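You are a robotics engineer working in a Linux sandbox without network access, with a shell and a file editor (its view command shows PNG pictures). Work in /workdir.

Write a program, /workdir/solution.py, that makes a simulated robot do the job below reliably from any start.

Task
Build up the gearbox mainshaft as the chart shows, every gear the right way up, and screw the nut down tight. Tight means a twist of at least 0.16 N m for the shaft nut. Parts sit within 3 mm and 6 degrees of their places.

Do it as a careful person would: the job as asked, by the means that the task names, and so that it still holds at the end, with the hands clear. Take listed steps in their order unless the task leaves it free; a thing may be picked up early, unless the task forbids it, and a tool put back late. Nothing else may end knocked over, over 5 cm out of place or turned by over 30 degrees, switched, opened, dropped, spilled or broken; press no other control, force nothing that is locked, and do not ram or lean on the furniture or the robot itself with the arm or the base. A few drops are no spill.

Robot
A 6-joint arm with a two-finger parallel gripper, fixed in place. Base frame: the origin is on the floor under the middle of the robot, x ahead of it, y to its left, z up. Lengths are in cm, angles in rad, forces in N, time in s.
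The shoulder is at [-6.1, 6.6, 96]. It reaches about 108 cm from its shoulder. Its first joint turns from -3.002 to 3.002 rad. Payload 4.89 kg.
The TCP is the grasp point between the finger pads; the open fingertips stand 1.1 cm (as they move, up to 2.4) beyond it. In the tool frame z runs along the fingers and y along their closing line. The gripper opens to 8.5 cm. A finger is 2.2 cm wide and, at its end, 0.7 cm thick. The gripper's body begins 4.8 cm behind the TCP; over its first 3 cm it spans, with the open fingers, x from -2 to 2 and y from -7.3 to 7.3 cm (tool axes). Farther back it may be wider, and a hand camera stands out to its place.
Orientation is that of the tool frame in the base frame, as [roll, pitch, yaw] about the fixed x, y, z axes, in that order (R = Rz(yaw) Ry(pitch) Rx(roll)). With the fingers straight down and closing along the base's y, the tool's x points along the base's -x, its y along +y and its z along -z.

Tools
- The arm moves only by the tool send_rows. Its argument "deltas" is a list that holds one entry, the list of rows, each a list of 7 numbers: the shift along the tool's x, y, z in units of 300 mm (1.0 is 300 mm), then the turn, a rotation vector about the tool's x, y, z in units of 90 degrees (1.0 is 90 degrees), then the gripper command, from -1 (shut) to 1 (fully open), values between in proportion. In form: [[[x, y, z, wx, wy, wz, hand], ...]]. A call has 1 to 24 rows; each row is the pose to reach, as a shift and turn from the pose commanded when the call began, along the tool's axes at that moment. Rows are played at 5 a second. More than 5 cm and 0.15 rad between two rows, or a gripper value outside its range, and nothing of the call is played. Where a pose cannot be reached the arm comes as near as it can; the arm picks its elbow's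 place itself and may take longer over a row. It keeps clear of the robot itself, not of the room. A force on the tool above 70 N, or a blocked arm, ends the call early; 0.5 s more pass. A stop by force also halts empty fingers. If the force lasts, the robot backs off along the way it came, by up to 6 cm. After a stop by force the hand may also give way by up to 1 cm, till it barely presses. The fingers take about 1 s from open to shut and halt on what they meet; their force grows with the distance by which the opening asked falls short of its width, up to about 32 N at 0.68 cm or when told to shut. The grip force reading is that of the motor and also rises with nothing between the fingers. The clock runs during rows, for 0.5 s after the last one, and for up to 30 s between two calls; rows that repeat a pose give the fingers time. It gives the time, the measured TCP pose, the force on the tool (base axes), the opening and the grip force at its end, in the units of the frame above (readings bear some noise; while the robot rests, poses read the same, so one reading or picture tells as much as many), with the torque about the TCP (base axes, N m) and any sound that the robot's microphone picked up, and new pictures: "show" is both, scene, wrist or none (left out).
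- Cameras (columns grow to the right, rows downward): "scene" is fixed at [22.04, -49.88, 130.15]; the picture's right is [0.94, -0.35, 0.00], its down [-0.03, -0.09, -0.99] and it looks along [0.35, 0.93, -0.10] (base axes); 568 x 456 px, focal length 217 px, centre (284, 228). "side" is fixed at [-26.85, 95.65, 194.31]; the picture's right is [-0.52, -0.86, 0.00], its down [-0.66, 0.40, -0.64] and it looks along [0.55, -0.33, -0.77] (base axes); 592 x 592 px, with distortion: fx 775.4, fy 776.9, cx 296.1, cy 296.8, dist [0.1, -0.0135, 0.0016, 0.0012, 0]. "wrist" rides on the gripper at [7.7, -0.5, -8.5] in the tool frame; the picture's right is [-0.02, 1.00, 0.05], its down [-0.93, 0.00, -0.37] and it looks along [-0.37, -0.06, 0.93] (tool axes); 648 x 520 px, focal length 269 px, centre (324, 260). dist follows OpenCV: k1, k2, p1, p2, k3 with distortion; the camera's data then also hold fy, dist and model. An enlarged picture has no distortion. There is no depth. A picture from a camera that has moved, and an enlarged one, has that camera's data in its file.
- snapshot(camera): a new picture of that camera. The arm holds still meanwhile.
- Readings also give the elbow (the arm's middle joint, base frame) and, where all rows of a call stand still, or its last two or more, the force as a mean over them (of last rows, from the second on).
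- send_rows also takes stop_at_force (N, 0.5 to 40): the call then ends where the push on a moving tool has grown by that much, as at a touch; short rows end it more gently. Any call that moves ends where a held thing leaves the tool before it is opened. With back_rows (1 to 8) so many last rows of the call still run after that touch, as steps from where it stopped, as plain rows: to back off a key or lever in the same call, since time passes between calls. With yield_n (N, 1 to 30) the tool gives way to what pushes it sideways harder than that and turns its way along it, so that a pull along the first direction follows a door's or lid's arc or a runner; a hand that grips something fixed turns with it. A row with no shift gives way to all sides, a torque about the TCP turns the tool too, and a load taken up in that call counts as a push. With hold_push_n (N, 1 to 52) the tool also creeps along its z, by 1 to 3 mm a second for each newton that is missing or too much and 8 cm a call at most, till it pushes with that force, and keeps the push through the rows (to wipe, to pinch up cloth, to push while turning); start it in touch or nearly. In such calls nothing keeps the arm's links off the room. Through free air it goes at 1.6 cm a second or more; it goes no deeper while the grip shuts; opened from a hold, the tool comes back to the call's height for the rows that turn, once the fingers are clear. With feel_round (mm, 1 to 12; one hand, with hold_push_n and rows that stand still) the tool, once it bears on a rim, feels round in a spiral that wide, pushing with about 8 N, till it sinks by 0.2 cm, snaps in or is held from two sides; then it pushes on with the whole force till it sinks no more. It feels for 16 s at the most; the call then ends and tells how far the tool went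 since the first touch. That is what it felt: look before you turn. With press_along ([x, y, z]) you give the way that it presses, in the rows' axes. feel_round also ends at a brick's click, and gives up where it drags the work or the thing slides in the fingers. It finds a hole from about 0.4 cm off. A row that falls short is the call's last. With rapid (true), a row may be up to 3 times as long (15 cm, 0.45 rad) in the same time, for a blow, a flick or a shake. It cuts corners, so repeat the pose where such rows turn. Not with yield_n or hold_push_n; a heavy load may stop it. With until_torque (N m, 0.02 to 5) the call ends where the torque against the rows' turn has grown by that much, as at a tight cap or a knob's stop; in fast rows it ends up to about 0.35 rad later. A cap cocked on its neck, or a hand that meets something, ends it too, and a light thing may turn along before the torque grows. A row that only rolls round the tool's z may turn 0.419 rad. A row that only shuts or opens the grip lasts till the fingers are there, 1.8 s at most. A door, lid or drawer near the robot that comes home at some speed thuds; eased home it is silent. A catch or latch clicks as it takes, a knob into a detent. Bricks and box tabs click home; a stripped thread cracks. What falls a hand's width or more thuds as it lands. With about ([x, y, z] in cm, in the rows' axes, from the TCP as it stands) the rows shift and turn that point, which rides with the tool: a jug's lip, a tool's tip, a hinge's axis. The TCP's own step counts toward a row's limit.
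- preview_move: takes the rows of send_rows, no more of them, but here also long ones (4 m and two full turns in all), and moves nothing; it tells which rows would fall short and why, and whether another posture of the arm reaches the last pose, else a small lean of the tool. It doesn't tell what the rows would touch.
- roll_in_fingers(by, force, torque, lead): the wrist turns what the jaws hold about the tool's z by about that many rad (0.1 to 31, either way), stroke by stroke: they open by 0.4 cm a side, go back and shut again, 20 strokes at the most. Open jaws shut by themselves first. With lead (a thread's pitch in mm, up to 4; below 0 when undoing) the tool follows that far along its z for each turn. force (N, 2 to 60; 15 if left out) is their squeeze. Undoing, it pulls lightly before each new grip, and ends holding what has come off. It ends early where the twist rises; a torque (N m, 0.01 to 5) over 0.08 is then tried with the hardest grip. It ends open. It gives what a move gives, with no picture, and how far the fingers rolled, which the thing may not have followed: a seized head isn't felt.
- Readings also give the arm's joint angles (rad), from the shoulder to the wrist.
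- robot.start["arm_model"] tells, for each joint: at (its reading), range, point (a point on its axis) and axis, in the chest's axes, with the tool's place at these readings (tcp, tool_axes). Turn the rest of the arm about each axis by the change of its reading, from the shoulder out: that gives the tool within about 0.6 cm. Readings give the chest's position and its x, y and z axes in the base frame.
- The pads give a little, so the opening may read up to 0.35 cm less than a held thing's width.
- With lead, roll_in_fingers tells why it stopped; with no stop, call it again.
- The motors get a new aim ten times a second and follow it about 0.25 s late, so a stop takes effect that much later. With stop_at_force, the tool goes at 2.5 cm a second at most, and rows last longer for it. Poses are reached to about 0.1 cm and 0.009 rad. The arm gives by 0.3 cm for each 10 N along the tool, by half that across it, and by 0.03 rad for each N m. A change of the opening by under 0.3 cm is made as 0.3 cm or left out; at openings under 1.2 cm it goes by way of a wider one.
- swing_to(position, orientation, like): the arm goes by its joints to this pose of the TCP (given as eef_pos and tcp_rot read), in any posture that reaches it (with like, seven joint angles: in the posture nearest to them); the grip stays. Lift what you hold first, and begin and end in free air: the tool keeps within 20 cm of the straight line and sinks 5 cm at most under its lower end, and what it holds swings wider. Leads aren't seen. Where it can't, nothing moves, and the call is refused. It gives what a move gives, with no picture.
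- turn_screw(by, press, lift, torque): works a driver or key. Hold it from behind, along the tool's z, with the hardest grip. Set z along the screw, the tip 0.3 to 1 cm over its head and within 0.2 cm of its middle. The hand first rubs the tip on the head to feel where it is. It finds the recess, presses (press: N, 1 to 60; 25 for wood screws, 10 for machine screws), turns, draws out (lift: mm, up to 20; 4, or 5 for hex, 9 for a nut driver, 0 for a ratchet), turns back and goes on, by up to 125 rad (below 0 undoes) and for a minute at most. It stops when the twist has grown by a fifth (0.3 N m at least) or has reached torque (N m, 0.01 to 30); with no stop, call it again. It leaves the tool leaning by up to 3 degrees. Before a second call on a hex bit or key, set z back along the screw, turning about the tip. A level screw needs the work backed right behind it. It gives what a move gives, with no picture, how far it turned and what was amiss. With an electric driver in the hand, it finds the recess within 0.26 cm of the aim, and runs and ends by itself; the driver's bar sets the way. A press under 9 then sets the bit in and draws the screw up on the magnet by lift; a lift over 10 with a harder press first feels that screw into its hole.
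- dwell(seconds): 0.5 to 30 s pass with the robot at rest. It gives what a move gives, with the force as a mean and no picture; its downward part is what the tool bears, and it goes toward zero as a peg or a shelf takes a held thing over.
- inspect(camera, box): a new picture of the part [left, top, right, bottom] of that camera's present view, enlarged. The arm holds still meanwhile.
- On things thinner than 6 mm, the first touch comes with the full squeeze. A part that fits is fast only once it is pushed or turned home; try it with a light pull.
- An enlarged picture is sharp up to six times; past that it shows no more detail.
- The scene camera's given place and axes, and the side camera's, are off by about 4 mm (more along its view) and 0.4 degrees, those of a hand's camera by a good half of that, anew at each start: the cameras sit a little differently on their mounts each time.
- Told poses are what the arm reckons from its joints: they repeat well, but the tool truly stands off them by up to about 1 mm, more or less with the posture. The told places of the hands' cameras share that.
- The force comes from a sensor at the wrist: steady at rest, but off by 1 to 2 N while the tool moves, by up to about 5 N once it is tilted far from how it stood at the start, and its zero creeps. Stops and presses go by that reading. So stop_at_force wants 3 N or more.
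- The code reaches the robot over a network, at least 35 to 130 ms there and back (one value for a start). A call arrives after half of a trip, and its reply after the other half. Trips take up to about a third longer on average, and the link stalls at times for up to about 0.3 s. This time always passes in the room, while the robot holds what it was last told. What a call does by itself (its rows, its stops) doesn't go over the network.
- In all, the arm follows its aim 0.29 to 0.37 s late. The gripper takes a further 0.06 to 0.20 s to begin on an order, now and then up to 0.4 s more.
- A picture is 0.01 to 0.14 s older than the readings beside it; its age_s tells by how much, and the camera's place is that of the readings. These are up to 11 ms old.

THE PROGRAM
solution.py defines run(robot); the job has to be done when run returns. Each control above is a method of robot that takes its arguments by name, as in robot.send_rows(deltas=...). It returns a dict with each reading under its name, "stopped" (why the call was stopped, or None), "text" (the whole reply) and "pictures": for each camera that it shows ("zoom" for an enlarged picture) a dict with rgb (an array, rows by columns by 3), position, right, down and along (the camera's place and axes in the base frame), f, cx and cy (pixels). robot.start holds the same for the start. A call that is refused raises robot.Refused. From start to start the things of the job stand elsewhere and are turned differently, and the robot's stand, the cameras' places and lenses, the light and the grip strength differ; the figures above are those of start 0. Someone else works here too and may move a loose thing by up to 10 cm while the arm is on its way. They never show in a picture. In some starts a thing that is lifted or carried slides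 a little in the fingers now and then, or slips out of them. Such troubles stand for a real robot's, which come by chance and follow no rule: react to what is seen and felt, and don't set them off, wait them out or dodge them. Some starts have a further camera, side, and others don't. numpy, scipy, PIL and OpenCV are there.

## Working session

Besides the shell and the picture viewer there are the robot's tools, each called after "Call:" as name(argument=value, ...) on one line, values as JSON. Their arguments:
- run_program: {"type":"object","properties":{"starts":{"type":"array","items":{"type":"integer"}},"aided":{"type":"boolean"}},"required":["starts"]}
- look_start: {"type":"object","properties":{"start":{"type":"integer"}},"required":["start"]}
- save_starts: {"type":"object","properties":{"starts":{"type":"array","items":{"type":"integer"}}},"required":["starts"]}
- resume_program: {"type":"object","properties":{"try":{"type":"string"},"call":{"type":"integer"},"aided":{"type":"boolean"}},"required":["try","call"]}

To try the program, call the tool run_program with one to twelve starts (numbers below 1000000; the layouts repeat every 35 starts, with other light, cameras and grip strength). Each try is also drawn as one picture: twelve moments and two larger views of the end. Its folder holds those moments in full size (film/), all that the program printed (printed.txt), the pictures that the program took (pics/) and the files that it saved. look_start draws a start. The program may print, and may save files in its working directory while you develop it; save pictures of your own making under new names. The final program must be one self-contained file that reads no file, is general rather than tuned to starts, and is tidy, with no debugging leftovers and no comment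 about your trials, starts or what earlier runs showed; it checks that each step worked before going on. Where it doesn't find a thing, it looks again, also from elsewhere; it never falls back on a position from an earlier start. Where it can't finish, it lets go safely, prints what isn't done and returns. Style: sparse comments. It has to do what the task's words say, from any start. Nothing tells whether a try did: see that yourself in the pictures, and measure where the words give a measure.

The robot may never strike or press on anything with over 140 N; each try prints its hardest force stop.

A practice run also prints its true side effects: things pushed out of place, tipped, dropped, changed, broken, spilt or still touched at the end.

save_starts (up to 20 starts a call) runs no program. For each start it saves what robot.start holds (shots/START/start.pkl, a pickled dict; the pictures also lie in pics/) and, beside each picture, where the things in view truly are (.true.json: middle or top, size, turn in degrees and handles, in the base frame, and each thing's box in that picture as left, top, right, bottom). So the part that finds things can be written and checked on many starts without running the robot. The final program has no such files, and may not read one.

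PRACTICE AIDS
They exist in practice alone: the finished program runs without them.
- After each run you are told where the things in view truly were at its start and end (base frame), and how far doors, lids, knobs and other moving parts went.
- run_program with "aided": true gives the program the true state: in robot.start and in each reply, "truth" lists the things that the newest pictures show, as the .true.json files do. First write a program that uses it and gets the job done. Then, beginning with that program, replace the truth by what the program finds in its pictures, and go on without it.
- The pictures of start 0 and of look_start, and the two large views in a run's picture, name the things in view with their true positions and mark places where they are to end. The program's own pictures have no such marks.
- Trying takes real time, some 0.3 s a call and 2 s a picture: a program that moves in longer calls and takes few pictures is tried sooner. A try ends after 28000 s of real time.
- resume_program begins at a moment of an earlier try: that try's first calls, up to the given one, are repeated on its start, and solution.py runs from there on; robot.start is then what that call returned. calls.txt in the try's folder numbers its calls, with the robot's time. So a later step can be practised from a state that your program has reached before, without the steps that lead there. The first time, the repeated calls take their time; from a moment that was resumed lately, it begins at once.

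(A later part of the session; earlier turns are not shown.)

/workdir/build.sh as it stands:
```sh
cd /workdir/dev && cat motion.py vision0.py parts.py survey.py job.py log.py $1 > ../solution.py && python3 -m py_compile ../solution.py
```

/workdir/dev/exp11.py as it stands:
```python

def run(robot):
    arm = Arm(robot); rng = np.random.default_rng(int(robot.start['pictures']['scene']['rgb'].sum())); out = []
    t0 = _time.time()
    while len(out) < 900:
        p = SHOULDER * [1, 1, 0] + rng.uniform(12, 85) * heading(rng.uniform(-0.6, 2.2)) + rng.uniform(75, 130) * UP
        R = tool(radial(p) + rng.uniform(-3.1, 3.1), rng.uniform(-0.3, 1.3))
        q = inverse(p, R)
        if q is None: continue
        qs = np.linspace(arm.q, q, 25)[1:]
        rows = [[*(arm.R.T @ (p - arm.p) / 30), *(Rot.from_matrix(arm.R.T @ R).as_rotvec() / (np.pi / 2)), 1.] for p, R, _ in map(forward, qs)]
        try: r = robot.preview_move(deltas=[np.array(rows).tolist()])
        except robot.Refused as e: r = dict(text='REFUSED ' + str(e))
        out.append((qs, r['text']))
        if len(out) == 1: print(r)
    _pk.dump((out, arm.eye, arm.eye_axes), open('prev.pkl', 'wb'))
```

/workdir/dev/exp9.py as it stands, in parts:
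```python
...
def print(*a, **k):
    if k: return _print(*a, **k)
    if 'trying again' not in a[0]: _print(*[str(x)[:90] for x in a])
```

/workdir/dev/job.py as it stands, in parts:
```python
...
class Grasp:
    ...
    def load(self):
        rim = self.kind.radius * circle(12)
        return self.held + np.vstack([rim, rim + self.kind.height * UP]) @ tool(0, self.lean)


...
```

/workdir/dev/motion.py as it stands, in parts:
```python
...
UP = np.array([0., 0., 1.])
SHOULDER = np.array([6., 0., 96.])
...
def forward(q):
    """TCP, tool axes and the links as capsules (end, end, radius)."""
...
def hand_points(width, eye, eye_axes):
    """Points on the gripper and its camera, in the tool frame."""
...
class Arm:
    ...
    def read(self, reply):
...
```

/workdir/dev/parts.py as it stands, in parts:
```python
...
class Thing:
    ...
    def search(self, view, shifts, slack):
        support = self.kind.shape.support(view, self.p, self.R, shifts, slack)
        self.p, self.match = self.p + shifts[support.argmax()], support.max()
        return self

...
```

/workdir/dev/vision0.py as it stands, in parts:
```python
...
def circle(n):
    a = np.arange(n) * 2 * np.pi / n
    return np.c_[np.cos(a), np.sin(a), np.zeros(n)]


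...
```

```bash
cd /workdir && cat > /tmp/a.py <<'EOF'
exec(open('/workdir/dev/off.py').read())
out,eye,ax=pickle.load(open('runs/026_start79/prev.pkl','rb'))
H=hand_points(8.5,eye,ax)
def seg(P,a,b):
    t=np.clip((P-a)@(b-a)/((b-a)@(b-a)),0,1); return np.linalg.norm(P-a-t[:,None]*(b-a),axis=1)
def feats(q):
    p,R,L=forward(q); P=p+H@R.T
    w=np.linspace(*L[5][:2],6); k=np.linspace(*L[4][:2],6)
    return [seg(P,*L[2][:2]).min(), seg(P,*L[0][:2]).min(), seg(P,SHOULDER,SHOULDER-40*UP).min(), seg(w,*L[2][:2]).min(), seg(w,*L[0][:2]).min(), seg(k,*L[0][:2]).min(), seg(P,*L[3][:2]).min()]
good=[];bad=[];J=[]
for qs,t in out:
    m=re.search(r'\(row (\d+): (.*?);',t)
    n=int(m[1])-1 if m else 24
    good+=list(qs[:n])
    if m and 'meet' in m[2]: bad.append(qs[n])
    elif m: J.append((m[2],qs[n]))
for j in J[:12]: print(j)
print(Counter(j[0] for j in J))
G=np.array([feats(q) for q in good]); B=np.array([feats(q) for q in bad])
print('good min',G.min(0))
print('explained',(B<G.min(0)).sum(0),(B<G.min(0)+1).sum(0),len(B))
for q,f in zip(bad,B):
    if not (f<G.min(0)+.5).any(): print(q,f,forward(q)[0])
pickle.dump((good,bad,J),open('/tmp/gb.pkl','wb'))
EOF
python3 /tmp/a.py
```

```text
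('joint 6 at its end (1 is at the shoulder)', array([ 1.  ,  0.39,  1.26,  1.52,  1.53, -2.23]))
('joint 6 at its end (1 is at the shoulder)', array([ 1.08,  0.37,  1.41,  1.12,  1.14, -2.23]))
('joint 6 at its end (1 is at the shoulder)', array([ 1.07,  0.89,  1.15,  1.68,  1.11, -2.29]))
('joint 6 at its end (1 is at the shoulder)', array([ 0.94,  1.05,  0.7 ,  1.28,  1.36, -2.4 ]))
('joint 6 at its end (1 is at the shoulder)', array([ 1.04,  0.06,  1.51,  1.02,  1.16, -2.36]))
('joint 6 at its end (1 is at the shoulder)', array([ 1.08,  0.66,  1.68,  1.27,  0.74, -2.66]))
('joint 6 at its end (1 is at the shoulder)', array([ 1.2 ,  0.28,  1.92,  1.82,  1.39, -2.03]))
("the arm can't take that pose from this posture", array([-1.91, -0.9 ,  2.03,  0.9 ,  2.08,  1.4 ]))
('joint 6 at its end (1 is at the shoulder)', array([ 1.09,  0.51,  1.24,  1.13,  1.28, -2.19]))
('joint 6 at its end (1 is at the shoulder)', array([ 0.96, -0.27,  1.84,  1.75,  1.62, -2.26]))
('joint 6 at its end (1 is at the shoulder)', array([-0.67, -0.48,  1.85,  0.82,  1.89,  2.57]))
('joint 6 at its end (1 is at the shoulder)', array([ 1.12,  0.35,  1.43,  1.44,  1.45, -2.11]))
Counter({'joint 6 at its end (1 is at the shoulder)': 65, "the arm can't take that pose from this posture": 2, 'joint 3 at its end (1 is at the shoulder)': 1})
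good min [ 5.69  6.59 12.16 11.27 16.79 14.98  5.67]
explained [0 3 2 0 1 0 0] [2 7 5 6 2 0 2] 121
[ 0.6  -0.44  1.96  1.65  1.74 -2.24] [15.34 34.13 34.65 16.57 42.48 34.32 12.16] [ 28.87  26.76 114.12]
[ 0.55 -0.55  1.62  0.96  1.73  1.66] [15.22 27.92 34.27 16.59 40.47 37.58 12.19] [ 17.61  18.42 126.21]
[ 0.73 -0.32  1.85  1.52  1.23 -0.85] [19.56 35.08 40.07 16.17 43.85 35.79 12.37] [ 17.97  39.74 114.97]
[ 0.57 -0.49  2.25  1.78  1.8   1.05] [14.81 25.41 25.09 16.45 34.76 28.75 12.04] [ 26.11  22.43 102.93]
[ 1.63 -0.15  2.08  2.97  1.57  0.  ] [16.86 45.54 49.35 16.72 38.17 32.98 12.37] [-10.78  55.3  120.95]
[ 0.61 -0.39  1.9   1.47  1.62  1.36] [16.37 30.91 33.58 16.73 41.74 35.32 12.37] [ 25.41  28.32 113.44]
[ 1.55 -0.2   1.82  1.49  1.72 -0.73] [14.15 34.86 37.96 16.61 43.91 36.05 12.21] [ -2.99  37.71 110.41]
[ 0.88 -0.29  1.66  1.24  1.84  0.91] [14.48 34.95 37.6  16.37 43.91 37.22 11.88] [ 21.78  29.93 119.96]
[ 0.6  -0.45  2.14  1.66  1.56 -2.13] [16.88 25.94 28.05 16.72 36.6  31.15 12.4 ] [ 22.69  27.94 104.76]
[ 0.59 -0.47  1.69  1.16  1.61 -0.38] [15.68 31.87 37.62 16.73 41.89 37.19 12.36] [ 20.79  24.77 122.39]
[ 0.49 -0.7   2.    1.09  1.49 -2.2 ] [17.44 18.84 23.24 16.71 33.06 34.36 12.4 ] [ 12.15  20.61 113.17]
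[ 0.61 -0.42  1.84  1.34  1.71  1.35] [15.59 30.26 32.47 16.63 41.34 36.   12.23] [ 24.5   25.09 115.81]
[ 0.95 -0.29  2.06  1.92  1.71  0.43] [15.6  32.9  36.88 16.62 42.97 32.62 12.23] [ 20.82  38.03 106.9 ]
[ 0.75 -0.33  1.64  1.42  1.35 -0.61] [18.52 37.26 45.87 16.45 46.69 37.16 12.42] [ 20.22  38.89 124.08]
[ 0.5  -0.77  2.58  2.03  1.44 -0.47] [17.68 14.44 18.09 16.68 24.31 19.21 12.38] [18.72 25.73 95.94]
[ 1.05 -0.29  1.6   1.24  1.89  0.87] [14.02 35.79 40.2  16.21 44.96 37.31 11.67] [ 18.01  32.23 123.17]
[ 0.55 -0.49  2.21  1.46  1.87  1.84] [13.64 19.65 19.79 16.31 31.96 30.11 11.78] [ 21.96  17.14 103.01]
[2.23 0.89 1.7  3.58 2.39 0.45] [ 9.07 41.94 62.23 13.63 34.13 36.11  9.02] [-35.19  60.34  88.48]
[2.21 0.12 1.79 2.41 2.29 0.88] [10.   48.45 54.67 14.2  45.1  36.67  9.57] [-27.32  49.63 114.04]
[ 0.62 -0.39  1.8   1.35  1.71 -0.72] [14.35 32.47 35.9  16.64 42.52 36.39 12.24] [ 25.29  26.33 117.25]
[ 1.13 -0.29  1.78  1.31  1.66 -0.27] [15.95 32.16 37.5  16.73 42.3  36.54 12.33] [  9.52  34.14 114.37]
[ 0.67 -0.4   1.8   1.22  1.83  1.24] [14.58 29.77 31.31 16.38 40.72 36.47 11.89] [ 23.35  22.75 116.7 ]
[ 0.92 -0.29  2.11  2.2   2.3   0.75] [10.03 37.04 38.23 14.18 43.36 31.59  9.56] [ 33.42  31.63 113.94]
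[ 0.68 -0.37  2.03  1.61  1.6   1.64] [16.58 29.32 31.99 16.73 40.   33.39 12.37] [ 23.32  30.55 107.67]
[ 0.49 -0.7   2.15  1.46  1.56  2.05] [16.81 20.44 25.27 16.72 33.3  31.19 12.38] [ 18.69  22.06 108.96]
[2.22 0.27 1.71 3.15 2.28 0.27] [10.6  46.86 61.96 14.26 38.2  38.58  9.6 ] [-33.04  55.79 123.74]
[2.22 0.18 2.15 1.6  2.63 2.38] [ 6.43 32.33 29.62 11.98 39.65 31.02  6.3 ] [-9.27 32.84 95.05]
[ 0.6  -0.4   1.82  1.41  1.63  1.29] [16.33 32.11 35.2  16.73 42.78 36.14 12.38] [ 25.6   27.93 116.8 ]
[ 1.29 -0.27  2.47  2.37  1.33  2.2 ] [18.79 27.24 31.49 16.41 33.45 22.45 12.41] [-3.   38.29 92.51]
[ 0.64 -0.39  2.01  1.04  1.96  2.61] [12.67 19.88 21.17 15.94 33.13 34.35 11.38] [ 18.82  14.9  109.18]
[0.15 0.3  1.63 2.35 2.59 0.93] [ 6.93 48.   59.29 12.24 45.98 37.64  6.93] [ 70.07   2.59 115.08]
[ 1.07 -0.28  1.91  1.63  1.57  1.98] [16.68 33.74 37.7  16.72 43.48 35.05 12.37] [ 12.26  39.06 110.39]
[-0.03  0.18  2.16  2.86  2.57  0.77] [ 6.93 41.85 43.65 12.35 39.32 31.17  6.93] [ 56.85  -8.65 104.39]
[ 0.65 -0.41  2.18  1.92  1.61  0.17] [16.48 28.43 31.75 16.73 38.89 30.18 12.38] [ 26.35  31.   104.5 ]
[-0.66 -1.05  2.5   1.38  1.27 -1.49] [19.29  8.05 15.03 16.27 18.71 22.56 12.38] [26.82  9.87 98.06]
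[ 1.82 -0.09  1.54  1.45  2.27  1.26] [10.61 42.28 49.04 14.3  48.9  37.22  9.67] [ -2.84  44.31 124.63]
[ 0.8  -0.3   1.96  2.    1.92  0.33] [13.76 37.28 40.71 16.12 46.19 34.3  11.57] [ 32.36  34.93 115.18]
[-1.36 -1.03  2.5   1.43  1.59 -0.54] [15.92  8.65 12.94 16.72 19.02 22.57 12.37] [21.03 -8.79 97.36]
[ 0.31 -1.27  2.3   1.05  1.42  1.48] [18.08  7.11 17.56 16.62 22.01 28.55 12.38] [  3.99  17.37 104.96]
[ 0.08 -0.61  2.49  1.26  1.04 -2.53] [20.92  7.64 18.47 15.75 18.96 23.19 12.41] [12.95 26.24 96.19]
[ 1.52 -0.21  2.22  2.03  1.96  1.46] [13.34 31.07 30.63 15.92 39.38 29.26 11.35] [ 3.65 37.19 98.77]
[ 1.53 -0.19  2.27  1.47  1.8   2.49] [14.28 16.91 19.76 16.44 29.34 28.56 11.99] [-0.9  21.1  93.59]
[ 0.53 -0.58  1.9   1.51  1.58  0.06] [16.74 31.58 36.35 16.72 42.05 35.19 12.37] [ 24.43  26.1  119.03]
[ 0.59 -0.44  1.63  1.02  1.5  -1.56] [17.45 28.81 36.18 16.71 41.09 37.49 12.37] [ 17.42  26.04 123.68]
[ 0.59 -0.43  1.98  1.55  1.55 -1.42] [16.68 29.55 32.84 16.72 40.47 34.16 12.4 ] [ 24.39  28.96 111.39]
[ 0.89 -0.13  2.12  1.63  1.47 -2.38] [17.67 26.86 29.29 16.7  37.2  31.71 12.37] [13.22 34.35 96.34]
[ 0.23 -0.98  2.43  1.35  1.52 -2.31] [17.3   7.25 12.87 16.71 20.53 24.52 12.37] [13.61 16.84 99.15]
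[ 0.63 -0.41  1.9   1.2   2.11  1.06] [12.08 29.31 29.55 15.31 39.21 35.57 10.61] [ 26.45  16.01 115.33]
[ 0.64 -0.41  1.72  1.29  1.56 -1.36] [16.43 32.34 37.22 16.72 43.25 36.94 12.4 ] [ 22.32  29.23 120.46]
[ 0.5  -0.76  2.08  1.47  1.93  1.11] [13.59 27.35 25.49 16.04 36.9  32.61 11.48] [ 23.15  14.71 115.79]
[-0.4  -1.    2.43  1.37  1.47 -2.02] [17.61  7.23 14.26 16.71 20.99 24.62 12.37] [22.84  9.92 99.84]
[ 0.67 -0.36  1.69  1.31  1.56 -1.51] [16.85 33.72 38.7  16.72 44.21 37.07 12.37] [ 23.11  30.92 120.99]
[ 0.58 -0.51  1.75  1.13  1.54  0.23] [17.07 30.02 33.45 16.72 40.41 36.97 12.41] [ 18.03  24.79 120.93]
[ 0.55 -0.51  2.    1.43  1.6  -0.17] [16.51 27.56 31.08 16.73 38.01 33.9  12.37] [ 22.27  24.7  111.35]
[ 1.31 -0.26  2.29  2.83  1.38 -0.14] [18.38 36.78 39.95 16.53 36.5  27.68 12.4 ] [  1.04  51.11 110.31]
[ 0.49 -0.72  1.62  0.89  1.54 -1.92] [17.07 25.99 34.02 16.72 39.29 37.67 12.37] [ 10.3   18.41 128.08]
[ 0.56 -0.5   1.79  1.31  1.39  1.63] [18.34 31.21 36.91 16.56 42.26 36.52 12.37] [ 20.31  29.78 120.7 ]
[ 0.84 -0.31  1.86  1.63  1.64 -1.61] [16.21 35.38 38.45 16.73 44.83 35.65 12.34] [ 22.51  36.28 114.13]
[ 0.66 -0.36  1.79  1.47  1.76  0.56] [15.13 34.38 38.25 16.52 44.45 36.39 12.11] [ 28.03  28.42 117.9 ]
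[ 0.64 -0.39  2.05  1.53  1.64  1.25] [16.21 26.73 28.69 16.73 38.07 33.1  12.36] [ 22.87  27.07 106.66]
[ 0.59 -0.48  1.78  1.4   1.47  1.42] [17.62 33.24 37.91 16.71 43.7  36.52 12.4 ] [ 22.6   30.2  121.46]
[ 1.46 -0.23  1.7   1.42  1.53  0.61] [17.13 36.18 41.08 16.71 45.48 36.96 12.41] [ -4.25  39.54 116.59]
[ 0.85 -0.3   1.67  1.33  1.65 -0.51] [15.36 35.65 41.8  16.73 44.87 37.12 12.32] [ 20.3   34.08 119.85]
[ 0.76 -0.32  1.5   1.07  1.44 -1.61] [17.88 32.82 41.76 16.68 43.63 37.46 12.37] [ 16.61  32.69 126.29]
[ 0.87 -0.24  1.65  0.98  1.34 -2.35] [18.69 28.07 35.83 16.45 40.38 37.52 12.37] [  9.52  33.58 117.98]
[ 0.63 -0.42  1.87  1.7   1.18 -0.42] [19.94 35.71 42.19 16.06 45.87 35.52 12.37] [ 22.34  40.14 120.53]
[ 0.99 -0.3   2.6   2.46  1.83  1.  ] [14.51 22.82 23.19 16.38 29.13 18.34 11.94] [16.62 29.44 89.09]
[ 0.57 -0.47  1.72  1.14  1.43 -1.4 ] [17.96 29.14 35.96 16.64 41.09 37.09 12.41] [ 18.06  27.88 121.14]
[ 1.02 -0.31  1.71  1.32  1.87  0.89] [14.26 35.24 37.57 16.31 44.23 36.99 11.79] [ 18.33  32.16 119.23]
[ 0.66 -0.36  2.03  1.65  1.6   1.04] [16.54 30.22 32.07 16.73 40.23 33.23 12.37] [ 24.7   30.42 107.5 ]
[ 1.12 -0.29  2.19  2.87  0.86 -0.38] [22.07 40.98 46.49 15.37 38.33 30.4  12.37] [ -0.06  54.02 121.87]
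[ 0.3  -0.99  1.77  0.75  1.52  1.06] [17.01 19.54 28.12 16.71 34.31 37.38 12.39] [  2.8   14.37 122.74]
[ 1.23 -0.29  2.25  2.32  2.44  0.75] [ 8.3  34.15 34.02 13.23 40.43 28.56  8.3 ] [ 23.67  35.11 110.97]
[ 0.47 -0.56  2.33  1.47  1.45 -2.78] [17.78 15.61 19.17 16.7  26.91 27.21 12.37] [15.11 22.89 98.42]
[2.17 0.97 1.7  3.   2.6  1.14] [ 6.6  45.06 57.7  12.14 40.42 38.35  6.6 ] [-25.24  59.04  76.6 ]
[ 1.57 -0.19  2.    2.22  1.92  0.68] [13.69 40.2  43.74 16.09 44.75 33.64 11.53] [  1.05  48.28 111.21]
[ 1.03 -0.3   1.68  1.2   2.07  1.25] [12.45 34.92 37.09 15.47 43.77 37.19 10.85] [ 21.02  28.46 121.18]
[ 0.59 -1.01  2.23  1.96  1.57  0.01] [16.83 27.05 30.   16.72 37.57 29.02 12.37] [ 18.77  24.84 120.73]
[ 0.76 -0.34  1.65  1.35  1.42  1.26] [18.08 35.47 41.91 16.63 45.43 37.16 12.38] [ 19.42  36.17 122.66]
[ 0.73 -0.25  2.2   2.03  2.65  1.48] [ 6.79 35.87 34.02 11.89 41.53 29.82  6.79] [ 38.78  18.65 112.08]
[ 0.79 -0.32  1.64  1.47  1.6   0.14] [16.58 36.74 45.64 16.73 47.07 37.13 12.4 ] [ 23.88  36.04 123.42]
[ 0.55 -0.54  1.84  1.22  1.27 -1.6 ] [19.27 28.3  35.22 16.27 39.94 36.16 12.37] [ 15.77  30.18 119.07]
[ 0.89 -0.31  2.43  2.21  1.92  1.14] [13.71 26.58 25.66 16.09 33.62 23.79 11.54] [22.64 28.68 94.54]
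[ 0.63 -0.45  1.86  1.35  1.82  0.94] [14.63 31.76 31.97 16.41 41.26 35.82 11.95] [ 25.02  23.09 116.42]
[ 0.97 -0.29  2.    1.1   1.1  -2.36] [20.52 22.19 29.6  15.88 34.49 34.41 12.37] [ -1.25  32.39 107.91]
[ 1.29 -0.26  1.72  1.5   1.46 -0.9 ] [17.27 37.88 43.9  16.7  46.07 36.81 12.39] [  1.27  41.71 117.83]
[ 0.52 -0.56  1.6   1.06  1.45 -1.  ] [16.99 31.4  40.07 16.69 42.28 37.47 12.42] [ 16.77  25.12 128.25]
[ 0.77 -0.32  2.01  1.7   1.89  0.92] [13.99 33.31 33.74 16.21 42.02 33.57 11.7 ] [ 27.63  29.16 108.79]
[ 0.97 -0.28  1.5   1.22  1.54  1.23] [17.12 35.89 43.89 16.72 45.69 37.33 12.37] [ 13.94  36.92 126.39]
[ 0.8  -0.32  2.1   1.83  1.53 -0.34] [17.08 30.23 33.38 16.71 40.45 31.88 12.37] [ 20.9   35.79 104.59]
[ 0.56 -0.46  1.83  1.52  1.63  0.22] [16.3  33.62 39.02 16.73 44.12 35.97 12.35] [ 27.67  27.86 119.47]
[ 1.47 -0.22  1.8   1.74  1.99  1.05] [13.09 40.91 43.06 15.8  47.86 36.21 11.22] [  7.08  43.54 116.96]
[ 0.49 -0.7   2.18  1.16  1.15 -1.87] [20.22 16.48 25.46 15.98 29.15 31.09 12.38] [  7.44  27.34 107.99]
[ 0.97 -0.3   1.59  1.3   1.59  0.88] [16.67 36.73 41.83 16.72 45.59 37.28 12.38] [ 15.27  36.46 123.33]
[2.16 0.06 1.97 1.74 2.28 1.93] [ 9.39 36.99 36.32 14.26 44.53 34.13  9.2 ] [-15.29  36.19 100.5 ]
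[ 0.79 -0.32  1.72  1.43  1.9   0.52] [13.9  35.38 41.   16.17 45.67 36.87 11.66] [ 27.55  29.45 120.69]
[ 0.6  -1.08  2.38  2.42  1.78  0.07] [15.03 27.89 29.38 16.49 36.96 25.1  12.05] [ 22.54  21.52 125.43]
[ 0.74 -0.33  1.81  1.54  1.53  1.31] [17.17 34.99 39.2  16.71 44.79 36.14 12.39] [ 23.5   35.31 116.31]
[ 0.57 -0.51  2.2   2.19  1.29 -0.2 ] [19.12 31.68 35.48 16.31 41.64 29.7  12.42] [ 27.05  37.58 112.77]
[ 0.84 -0.31  1.83  1.53  1.57 -1.07] [15.93 34.38 38.69 16.72 44.07 35.96 12.39] [ 20.29  35.98 114.07]
[0.63 0.02 1.82 2.2  2.59 0.93] [ 6.91 46.03 50.7  12.23 46.73 36.16  6.91] [ 52.53  25.32 120.03]
[ 0.62 -0.44  1.64  1.09  1.88  0.85] [14.15 32.58 36.03 16.27 42.28 37.41 11.72] [ 23.51  19.77 124.69]
[ 0.5  -0.61  2.27  1.54  1.64  1.76] [16.02 17.76 21.02 16.73 30.23 28.51 12.34] [ 19.46  20.81 102.24]
[ 0.4  -0.76  2.61  1.67  1.3  -2.07] [18.97  8.17 16.43 16.35 18.33 18.75 12.38] [11.38 23.71 91.35]
[2.25 0.85 1.08 2.29 2.49 1.13] [ 7.76 48.58 74.55 12.89 46.25 37.72  7.76] [-41.9   68.27  99.99]
[ 0.55 -0.52  1.82  1.66  1.7   0.29] [15.64 35.81 41.74 16.65 46.11 35.99 12.25] [ 30.07  26.81 124.2 ]
[ 1.57 -0.2   1.54  1.12  1.81  1.94] [14.2  33.62 39.74 16.42 44.17 37.41 11.96] [ -1.59  34.65 121.55]
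[ 0.62 -0.39  1.86  1.85  1.61  0.08] [16.52 37.5  42.79 16.73 47.41 35.55 12.38] [ 32.4   33.99 120.18]
[ 0.66 -0.36  2.28  1.69  1.99  2.11] [12.48 21.9  21.89 15.82 32.68 28.03 11.27] [24.69 19.   98.33]
[ 0.62 -0.43  1.88  1.4   1.6   1.48] [16.53 29.73 32.47 16.73 40.96 35.53 12.36] [ 22.9   27.6  114.44]
[ 0.6  -0.47  1.86  1.49  1.52 -0.29] [17.27 32.47 37.97 16.71 42.86 35.67 12.38] [ 24.    29.99 117.61]
[ 0.64 -0.42  1.61  1.21  1.56 -0.12] [16.84 33.57 41.51 16.72 44.14 37.33 12.38] [ 21.56  28.58 125.46]
[-0.34 -0.67  2.55  2.66  2.58  0.7 ] [ 6.89 26.72 25.08 12.31 31.79 19.98  6.89] [ 29.24 -15.67 115.47]
```

```bash
cd /workdir && cat > /tmp/b.py <<'EOF'
exec(open('/workdir/dev/off.py').read())
good,bad,J=pickle.load(open('/tmp/gb.pkl','rb'))
for s in ('026_start79','025_start80','017_start24'):
    f=sorted(glob.glob(f'runs/{s}/pics/*scene.json'))
    print(s,[json.load(open(x))['position'] for x in f[:1]])
print([np.round(pickle.load(open(f'shots/{k}/start.pkl','rb'))['pictures']['scene']['position']).astype(int).tolist() for k in range(35)])
print([np.round(pickle.load(open(f'shots/{k}/start.pkl','rb'))['joint angles'],1).tolist()[:2] for k in range(35)])
E=np.array([forward(q)[2][2][0] for q in bad]); print(E[:12])
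EOF
python3 /tmp/b.py
```

```text
026_start79 [[5.08, -64.94, 146.27]]
025_start80 [[21.98, -49.91, 146.18]]
017_start24 [[22.06, -49.91, 147.07]]
[[22, -50, 130], [40, 50, 146], [40, 50, 146], [40, 65, 146], [5, 65, 147], [22, -65, 130], [5, -65, 147], [5, 65, 146], [22, -65, 147], [5, -65, 146], [40, 65, 146], [40, -65, 147], [5, -50, 147], [5, 50, 131], [5, -50, 146], [40, 50, 147], [22, -65, 131], [5, 50, 146], [40, 65, 147], [22, -65, 146], [40, -65, 146], [5, 65, 131], [5, -50, 131], [22, -50, 130], [22, -50, 147], [22, -50, 147], [22, -65, 147], [5, -65, 130], [40, -50, 146], [40, -65, 131], [5, 50, 146], [5, 50, 131], [5, -50, 145], [40, -50, 145], [40, 50, 146]]
[[1.1, -0.2], [0.1, -0.1], [0.3, 0.1], [0.9, 0.0], [0.1, -0.2], [1.1, -0.2], [-0.2, -0.1], [0.5, -0.1], [0.7, -0.2], [-0.1, -0.0], [1.4, 0.1], [1.0, -0.2], [0.1, -0.2], [-0.1, -0.2], [0.6, -0.1], [1.7, -0.0], [-0.7, -0.2], [0.3, 0.0], [0.9, -0.1], [0.5, 0.0], [-0.1, -0.0], [1.0, -0.1], [1.2, -0.1], [0.2, -0.2], [-0.0, -0.3], [0.5, -0.1], [-0.6, -0.0], [0.7, -0.2], [1.2, 0.1], [1.7, -0.0], [0.8, -0.1], [0.1, -0.0], [-0.6, -0.2], [0.2, -0.2], [1.1, -0.1]]
[[ -9.13 -10.27 134.36]
 [-12.82 -11.63 132.29]
 [ -3.92  -8.93 136.35]
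 [-10.92 -10.89 133.43]
 [  6.38  -6.52 137.99]
 [ -7.41  -9.28 135.25]
 [  5.84  -8.33 137.68]
 [ -1.73  -9.3  136.74]
 [ -9.16 -10.34 134.33]
 [ -9.94 -10.61 133.94]
 [-18.13 -12.96 128.5 ]
 [ -8.19  -9.85 134.83]]
```

View /workdir/start0/pics/000_side.png

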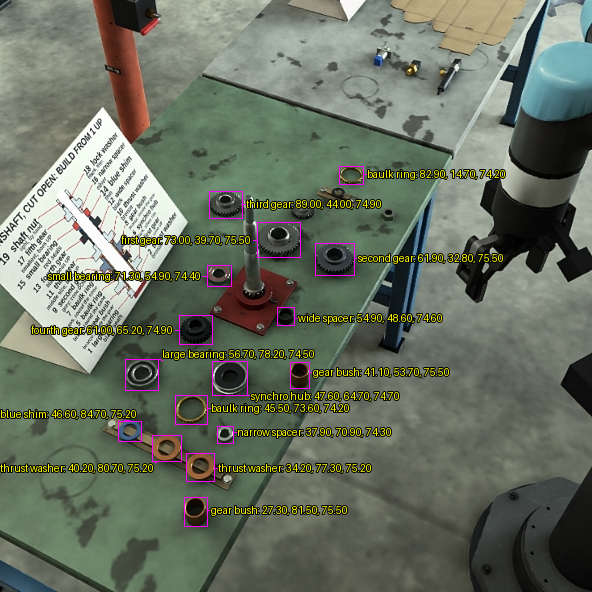

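```bash
cd /workdir && cat > /tmp/b.py <<'EOF'
exec(open('/workdir/dev/off.py').read())
good,bad,J=pickle.load(open('/tmp/gb.pkl','rb'))
G=np.array(good);B=np.array(bad)
im=np.full((600,1200,3),255,np.uint8)
for X,c in ((G,(200,200,200)),(B,(0,0,255))):
    for q in X:
        cv2.circle(im,(int(300+q[0]*100),int(300-q[1]*180)),2,c,-1)
        cv2.circle(im,(int(900+q[5]*95),int(600-q[4]*200)),2,c,-1)
cv2.imwrite('/tmp/m.png',im)
EOF
python3 /tmp/b.py
```

```text
(no output)
```

View /tmp/m.png

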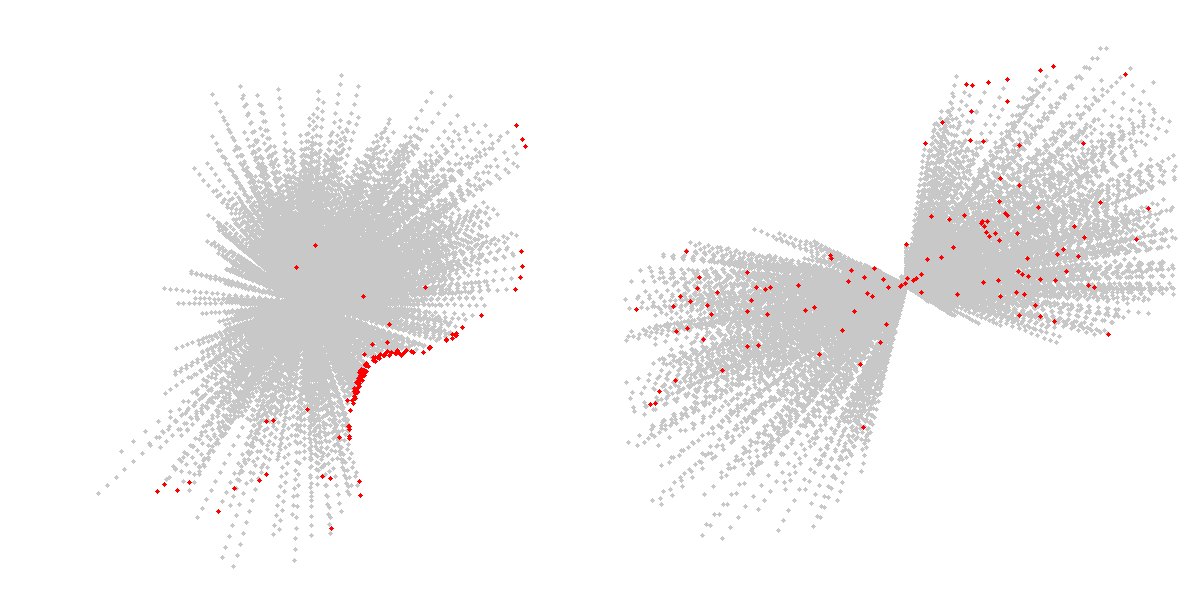

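```bash
cd /workdir && cat > /tmp/b.py <<'EOF'
exec(open('/workdir/dev/off.py').read())
good,bad,J=pickle.load(open('/tmp/gb.pkl','rb'))
def d(x,qs):
    o=[]
    for q in qs:
        a,b,_=forward(q)[2][0]; a,b=a[:2],b[:2]
        t=np.clip((x[:2]-a)@(b-a)/((b-a)@(b-a)+1e-9),0,1); o.append(np.linalg.norm(x[:2]-a-t*(b-a))-x[2])
    return np.array(o)
r=least_squares(d,[-15,0,10],args=(bad,),loss='cauchy',f_scale=.5); print(r.x); print(np.sort(r.fun).round(1)); print(np.sort(d(r.x,good))[:20])
EOF
python3 /tmp/b.py; sed -i 's/if len(out) == 1: print(r)/pass/; s/< 900/< 700/; s/rng.uniform(-0.6, 2.2)/rng.uniform(-1.8, 2.6)/' dev/exp11.py; sh build.sh exp11.py
```

```text
[-16.57  -5.34   6.71]
[-2.3 -2.  -1.9 -1.9 -1.8 -1.8 -1.7 -1.7 -1.4 -1.4 -1.3 -1.3 -1.1 -1.1 -1.  -1.  -1.  -0.7 -0.7 -0.7 -0.6 -0.6 -0.6 -0.6 -0.5 -0.5 -0.5 -0.5 -0.5 -0.4 -0.4 -0.4 -0.4 -0.3 -0.3 -0.3 -0.3 -0.3 -0.3
 -0.2 -0.2 -0.2 -0.2 -0.1 -0.1 -0.1 -0.1 -0.1 -0.1 -0.   0.   0.   0.1  0.1  0.1  0.2  0.2  0.2  0.2  0.2  0.2  0.3  0.3  0.4  0.4  0.4  0.4  0.5  0.6  0.6  0.7  0.7  0.8  0.8  0.8  0.8  0.9  0.9
  0.9  1.   1.1  1.1  1.1  1.1  1.2  1.2  1.4  1.4  1.5  1.8  1.8  1.8  2.   2.   2.1  2.1  2.3  2.7  3.   3.1  3.3  3.6  5.2  5.5  5.9  6.8  7.3 10.7 15.1 18.2 19.6 19.6 20.9 21.2 23.2 25.1 27.2
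 29.6 30.1 30.3 30.3]
[-1.47 -1.42 -1.39 -1.16 -1.07 -1.06 -0.89 -0.84 -0.79 -0.78 -0.77 -0.73 -0.73 -0.71 -0.7  -0.6  -0.59 -0.57 -0.54 -0.53]
```

Call:
run_program(starts=[80,13], aided=true)

```text
start 80: the program ran to its end; ended at 46 s after 700 calls; force stops 0; side effects: none; picture: runs/027_start80/film.png
truly, at the start (base frame, cm): large bearing middle [55.5, 55.5, 74.6], turned 63.0 degrees; thrust washer middle [12.9, 80.9, 75.3], turned -58.0 degrees; gear bush middle [13.4, 94.4, 75.6], turned 120.0 degrees; first gear middle [63.2, 46.4, 75.5], turned 147.0 degrees; baulk ring middle [69.6, 37.0, 74.3], turned -62.0 degrees; synchro hub middle [22.8, 56.2, 74.8], turned 134.0 degrees; baulk ring middle [35.0, 35.5, 74.3], turned 35.0 degrees; gear bush middle [47.7, 61.4, 75.6], turned 105.0 degrees; second gear middle [52.1, 33.0, 75.5], turned -152.0 degrees; thrust washer middle [18.6, 84.7, 75.3], turned -58.0 degrees; third gear middle [22.8, 73.9, 75.0], turned -59.0 degrees; wide spacer middle [29.3, 52.0, 74.7], turned 155.0 degrees; fourth gear middle [30.6, 63.1, 75.0], turned -86.0 degrees; blue shim middle [23.3, 86.9, 75.3], turned -61.0 degrees; small bearing middle [37.3, 80.8, 74.5], turned 173.0 degrees; narrow spacer middle [40.2, 68.7, 74.4], turned 153.0 degrees
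truly, at the end (base frame, cm): large bearing middle [55.5, 55.5, 74.6], turned 63.0 degrees; thrust washer middle [12.9, 80.9, 75.3], turned -58.0 degrees; gear bush middle [13.4, 94.4, 75.6], turned 120.0 degrees; first gear middle [63.2, 46.4, 75.5], turned 147.0 degrees; baulk ring middle [69.6, 37.0, 74.3], turned -62.0 degrees; synchro hub middle [22.8, 56.2, 74.8], turned 134.0 degrees; baulk ring middle [35.0, 35.5, 74.3], turned 35.0 degrees; gear bush middle [47.7, 61.4, 75.6], turned 105.0 degrees; second gear middle [52.1, 33.0, 75.5], turned -152.0 degrees; thrust washer middle [18.6, 84.7, 75.3], turned -58.0 degrees; third gear middle [22.8, 73.9, 75.0], turned -59.0 degrees; wide spacer middle [29.3, 52.0, 74.7], turned 155.0 degrees; fourth gear middle [30.6, 63.1, 75.0], turned -86.0 degrees; blue shim middle [23.3, 86.9, 75.3], turned -61.0 degrees; small bearing middle [37.3, 80.8, 74.5], turned 173.0 degrees; narrow spacer middle [40.2, 68.7, 74.4], turned 153.0 degrees

start 13: the program ran to its end; ended at 62 s after 700 calls; force stops 0; side effects: none; picture: runs/027_start13/film.png
truly, at the start (base frame, cm): large bearing middle [46.8, 63.5, 75.6], turned -158.0 degrees; thrust washer middle [46.4, 74.2, 76.3], turned -75.0 degrees; gear bush middle [52.8, 37.2, 76.6], turned 65.0 degrees; first gear middle [54.4, 52.7, 76.6], turned -50.0 degrees; baulk ring middle [64.6, 1.3, 75.3], turned 146.0 degrees; synchro hub middle [68.1, 70.1, 75.8], turned -90.0 degrees; baulk ring middle [64.6, 55.2, 75.3], turned -150.0 degrees; gear bush middle [52.7, 87.8, 76.6], turned 76.0 degrees; second gear middle [64.3, 28.0, 76.6], turned -130.0 degrees; thrust washer middle [54.2, 75.8, 76.3], turned -76.0 degrees; third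 gear middle [81.9, 13.4, 76.0], turned -33.0 degrees; wide spacer middle [52.7, 31.7, 75.7], turned -141.0 degrees; fourth gear middle [87.6, 32.2, 76.0], turned 67.0 degrees; blue shim middle [61.8, 78.0, 76.3], turned -75.0 degrees; small bearing middle [78.6, 38.4, 75.5], turned -12.0 degrees; narrow spacer middle [76.2, 31.6, 75.4], turned -142.0 degrees
truly, at the end (base frame, cm): large bearing middle [46.8, 63.5, 75.6], turned -158.0 degrees; thrust washer middle [46.4, 74.2, 76.3], turned -75.0 degrees; gear bush middle [52.8, 37.2, 76.6], turned 65.0 degrees; first gear middle [54.4, 52.7, 76.6], turned -50.0 degrees; baulk ring middle [64.6, 1.3, 75.3], turned 146.0 degrees; synchro hub middle [68.1, 70.1, 75.8], turned -90.0 degrees; baulk ring middle [64.6, 55.2, 75.3], turned -150.0 degrees; gear bush middle [52.7, 87.8, 76.6], turned 76.0 degrees; second gear middle [64.3, 28.0, 76.6], turned -130.0 degrees; thrust washer middle [54.2, 75.8, 76.3], turned -76.0 degrees; third gear middle [81.9, 13.4, 76.0], turned -33.0 degrees; wide spacer middle [52.7, 31.7, 75.7], turned -141.0 degrees; fourth gear middle [87.6, 32.2, 76.0], turned 67.0 degrees; blue shim middle [61.8, 78.0, 76.3], turned -75.0 degrees; small bearing middle [78.6, 38.4, 75.5], turned -12.0 degrees; narrow spacer middle [76.2, 31.6, 75.4], turned -142.0 degrees
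```

```bash
cd /workdir && cat > dev/t_self.py <<'EOF'
exec(open('/workdir/dev/off.py').read())
def sets(run):
    out,eye,ax=pickle.load(open(f'/workdir/runs/{run}/prev.pkl','rb')); good=[];bad=[];last=[]
    for qs,t in out:
        m=re.search(r'\(row (\d+): (.*?);',t); n=int(m[1])-1 if m else 24
        good+=list(qs[:n])
        if m and 'meet' in m[2] and n: bad.append(qs[n]); last.append(qs[n-1])
    return np.array(good),np.array(bad),np.array(last),eye,ax
RUNS=('026_start79','027_start80','027_start13')
EOF
cat > /tmp/b.py <<'EOF'
exec(open('/workdir/dev/t_self.py').read())
im=np.full((600,1500,3),255,np.uint8)
for k,run in enumerate(RUNS):
    G,B,*_=sets(run)
    for X,c in ((G,(200,200,200)),(B,(0,0,255))):
        for q in X: cv2.circle(im,(int(250+500*k+q[0]*85),int(300-q[1]*180)),2,c,-1)
cv2.imwrite('/tmp/m.png',cv2.resize(im,None,fx=.7,fy=.7,interpolation=cv2.INTER_AREA))
EOF
python3 /tmp/b.py
```

```text
(no output)
```

View /tmp/m.png

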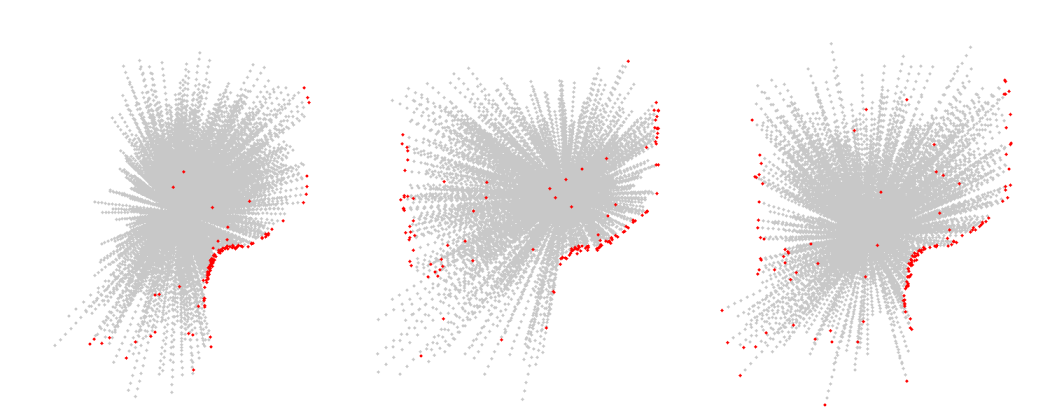

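```bash
cd /workdir && sed -i 's/< 700/< 1200/; s/rng.uniform(12, 85) \* heading(rng.uniform(-1.8, 2.6)) + rng.uniform(75, 130)/rng.uniform(25, 95) * heading(rng.uniform(-.6, 1.2)) + rng.uniform(75, 110)/; s/rng.uniform(-0.3, 1.3))/rng.uniform(-1.45, -0.5))/' dev/exp11.py; sh build.sh exp11.py; grep -n uniform dev/exp11.py
```

```text
6:        p = SHOULDER * [1, 1, 0] + rng.uniform(25, 95) * heading(rng.uniform(-.6, 1.2)) + rng.uniform(75, 110) * UP
7:        R = tool(radial(p) + rng.uniform(-3.1, 3.1), rng.uniform(-1.45, -0.5))
```

Call:
run_program(starts=[79], aided=true)

```text
start 79: the program ran to its end; ended at 85 s after 1200 calls; force stops 0; side effects: none; picture: runs/028_start79/film.png
truly, at the start (base frame, cm): large bearing middle [58.9, -10.4, 74.7], turned 83.0 degrees; thrust washer middle [38.0, 12.5, 75.4], turned -40.0 degrees; gear bush middle [98.4, -8.2, 75.7], turned -4.0 degrees; first gear middle [77.9, -17.4, 75.7], turned -179.0 degrees; baulk ring middle [66.8, 16.2, 74.4], turned 156.0 degrees; synchro hub middle [84.6, -5.5, 74.9], turned -21.0 degrees; baulk ring middle [86.3, -26.4, 74.4], turned 174.0 degrees; gear bush middle [53.0, -2.8, 75.7], turned -112.0 degrees; second gear middle [65.2, 5.5, 75.7], turned -83.0 degrees; thrust washer middle [42.8, 18.3, 75.4], turned -39.0 degrees; third gear middle [48.1, 10.2, 75.1], turned -25.0 degrees; wide spacer middle [88.4, -32.1, 74.8], turned 168.0 degrees; fourth gear middle [89.6, -18.8, 75.1], turned 154.0 degrees; blue shim middle [47.4, 24.3, 75.4], turned -40.0 degrees; small bearing middle [104.2, -24.3, 74.6], turned 146.0 degrees; narrow spacer middle [57.6, 19.7, 74.5], turned 13.0 degrees
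truly, at the end (base frame, cm): large bearing middle [58.9, -10.4, 74.7], turned 83.0 degrees; thrust washer middle [38.0, 12.5, 75.4], turned -40.0 degrees; gear bush middle [98.4, -8.2, 75.7], turned -4.0 degrees; first gear middle [77.9, -17.4, 75.7], turned -179.0 degrees; baulk ring middle [66.8, 16.2, 74.4], turned 156.0 degrees; synchro hub middle [84.6, -5.5, 74.9], turned -21.0 degrees; baulk ring middle [86.3, -26.4, 74.4], turned 174.0 degrees; gear bush middle [53.0, -2.8, 75.7], turned -112.0 degrees; second gear middle [65.2, 5.5, 75.7], turned -83.0 degrees; thrust washer middle [42.8, 18.3, 75.4], turned -39.0 degrees; third gear middle [48.1, 10.2, 75.1], turned -25.0 degrees; wide spacer middle [88.4, -32.1, 74.8], turned 168.0 degrees; fourth gear middle [89.6, -18.8, 75.1], turned 154.0 degrees; blue shim middle [47.4, 24.3, 75.4], turned -40.0 degrees; small bearing middle [104.2, -24.3, 74.6], turned 146.0 degrees; narrow spacer middle [57.6, 19.7, 74.5], turned 13.0 degrees
```

```bash
cd /workdir && cat > /tmp/b.py <<'EOF'
exec(open('/workdir/dev/t_self.py').read())
def seg(P,a,b):
    t=np.clip((P-a)@(b-a)/((b-a)@(b-a)+1e-9),0,1); return np.linalg.norm(P-a-t[:,None]*(b-a),axis=1).min()
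G=[];B=[];L_=[]
for run in RUNS+('028_start79',):
    g,b,l,eye,ax=sets(run); H=hand_points(8.5,eye,ax)
    def feats(q):
        p,R,L=forward(q); P=p+H@R.T
        return [*q,seg(np.array([[-16.6,-5.3]]),L[0][0][:2],L[0][1][:2]), seg(P,*L[2][:2]), seg(P,*L[0][:2]), seg(P,SHOULDER,SHOULDER-40*UP), seg(P,*L[3][:2]),*p]
    G+=[feats(q) for q in g[::3]]; B+=[feats(q) for q in b]; print(run,len(b))
G=np.array(G);B=np.array(B); pickle.dump((G,B),open('/tmp/GB.pkl','wb'))
def flag(X): return np.c_[X[:,0]<-1.85,X[:,0]>2.12,X[:,6]<10.5,X[:,7]<8.5,X[:,8]<10,X[:,9]<17,X[:,10]<7]
print(flag(B).sum(0),flag(G).mean(0)*100,len(B))
print(B[~flag(B).any(1)][:40])
EOF
python3 /tmp/b.py
```

```text
026_start79 121
027_start80 128
027_start13 142
028_start79 51
[ 46  40 280  68  47  35  50] [0.15 0.05 2.91 1.98 0.12 0.22 0.71] 442
[[  0.89  -0.13   2.12   1.63   1.47  -2.38  12.61  17.67  26.86  29.29  12.37  13.22  34.35  96.34]
 [  0.3   -0.99   1.77   0.75   1.52   1.06  12.13  17.01  19.54  28.12  12.39   2.8   14.37 122.74]
 [ -1.41  -0.39   1.57   0.92   2.15   1.91  36.99  10.71  31.4   36.78  10.33  10.2  -23.97 128.3 ]
 [ -1.46  -0.52   1.65   1.14   1.55  -0.32  36.95  16.14  32.01  38.91  12.37  22.37 -22.85 125.64]
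 [  0.78   0.03   1.83   1.15   1.26  -2.52  19.83  19.33  27.3   33.61  12.41  13.61  36.96 103.53]
 [  0.95   0.33   2.55   1.91   0.72  -2.67  17.47  22.86  19.5   25.64  12.38 -10.35  31.52  81.12]
 [  1.52   0.04   1.36   0.77   1.21  -1.88  10.65  19.55  29.97  44.84  12.38 -14.2   36.31 121.06]
 [ -1.38  -0.45   1.54   1.03   1.82  -1.08  37.    11.7   31.72  38.04  11.76  17.88 -23.08 128.37]
 [ -1.51  -0.49   1.62   1.05   1.47   0.85  36.89  17.66  30.32  36.94  12.37  23.21 -22.57 125.66]
 [ -1.63  -0.53   1.74   1.28   1.01  -0.72  36.64  21.17  33.54  42.52  12.37  30.66 -28.07 126.93]
 [  0.51   0.1    1.54   0.7    1.19  -2.88  23.51  19.51  25.94  37.69  12.39  22.15  34.65 114.32]
 [ -1.01  -0.25   1.61   0.72   2.11   2.41  35.73  11.08  26.89  32.55  10.68  19.44 -19.25 122.71]
 [ -1.58  -0.43   1.66   1.35   1.54  -0.08  36.77  17.04  34.95  43.11  12.38  19.88 -32.33 125.08]
 [ -1.43  -0.48   1.6    1.13   1.59  -1.15  36.98  14.73  32.35  39.04  12.37  22.41 -24.17 126.83]
 [ -1.45  -0.34   1.52   1.24   1.68  -1.53  36.96  15.63  36.09  42.84  12.3   20.64 -31.89 127.82]
 [ -1.54  -0.37   1.63   1.26   1.73  -1.29  36.84  13.97  34.34  39.24  12.19  16.44 -31.84 123.9 ]
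 [ -1.51  -0.31   1.59   1.32   1.44  -1.1   36.89  17.05  36.75  44.62  12.38  24.62 -34.44 124.2 ]
 [  1.09  -0.02   2.09   1.44   1.27  -2.24  14.7   19.28  23.71  28.78  12.39   0.77  34.27  95.13]
 [ -1.69  -0.48   1.79   1.32   1.61  -1.33  36.5   15.58  31.03  34.77  12.36  15.07 -29.82 119.51]
 [ -1.51  -0.42   1.63   0.83   0.97  -1.7   36.89  21.36  29.54  41.32  12.39  34.44 -19.6  126.48]
 [  1.42   0.21   1.15   0.57   0.95  -2.09  11.63  21.03  29.63  52.81  12.39 -15.01  44.04 125.  ]
 [ -1.47  -0.33   1.56   1.31   1.42  -0.82  36.94  17.33  38.29  46.95  12.37  26.61 -33.16 126.53]
 [ -0.96  -0.42   1.76   0.63   2.25   2.51  35.33   9.6   24.36  28.33   9.54  13.76 -14.17 123.15]
 [ -1.42  -0.55   1.58   1.03   1.57  -1.38  36.99  16.21  30.13  37.64  12.41  22.58 -19.   128.3 ]]
```

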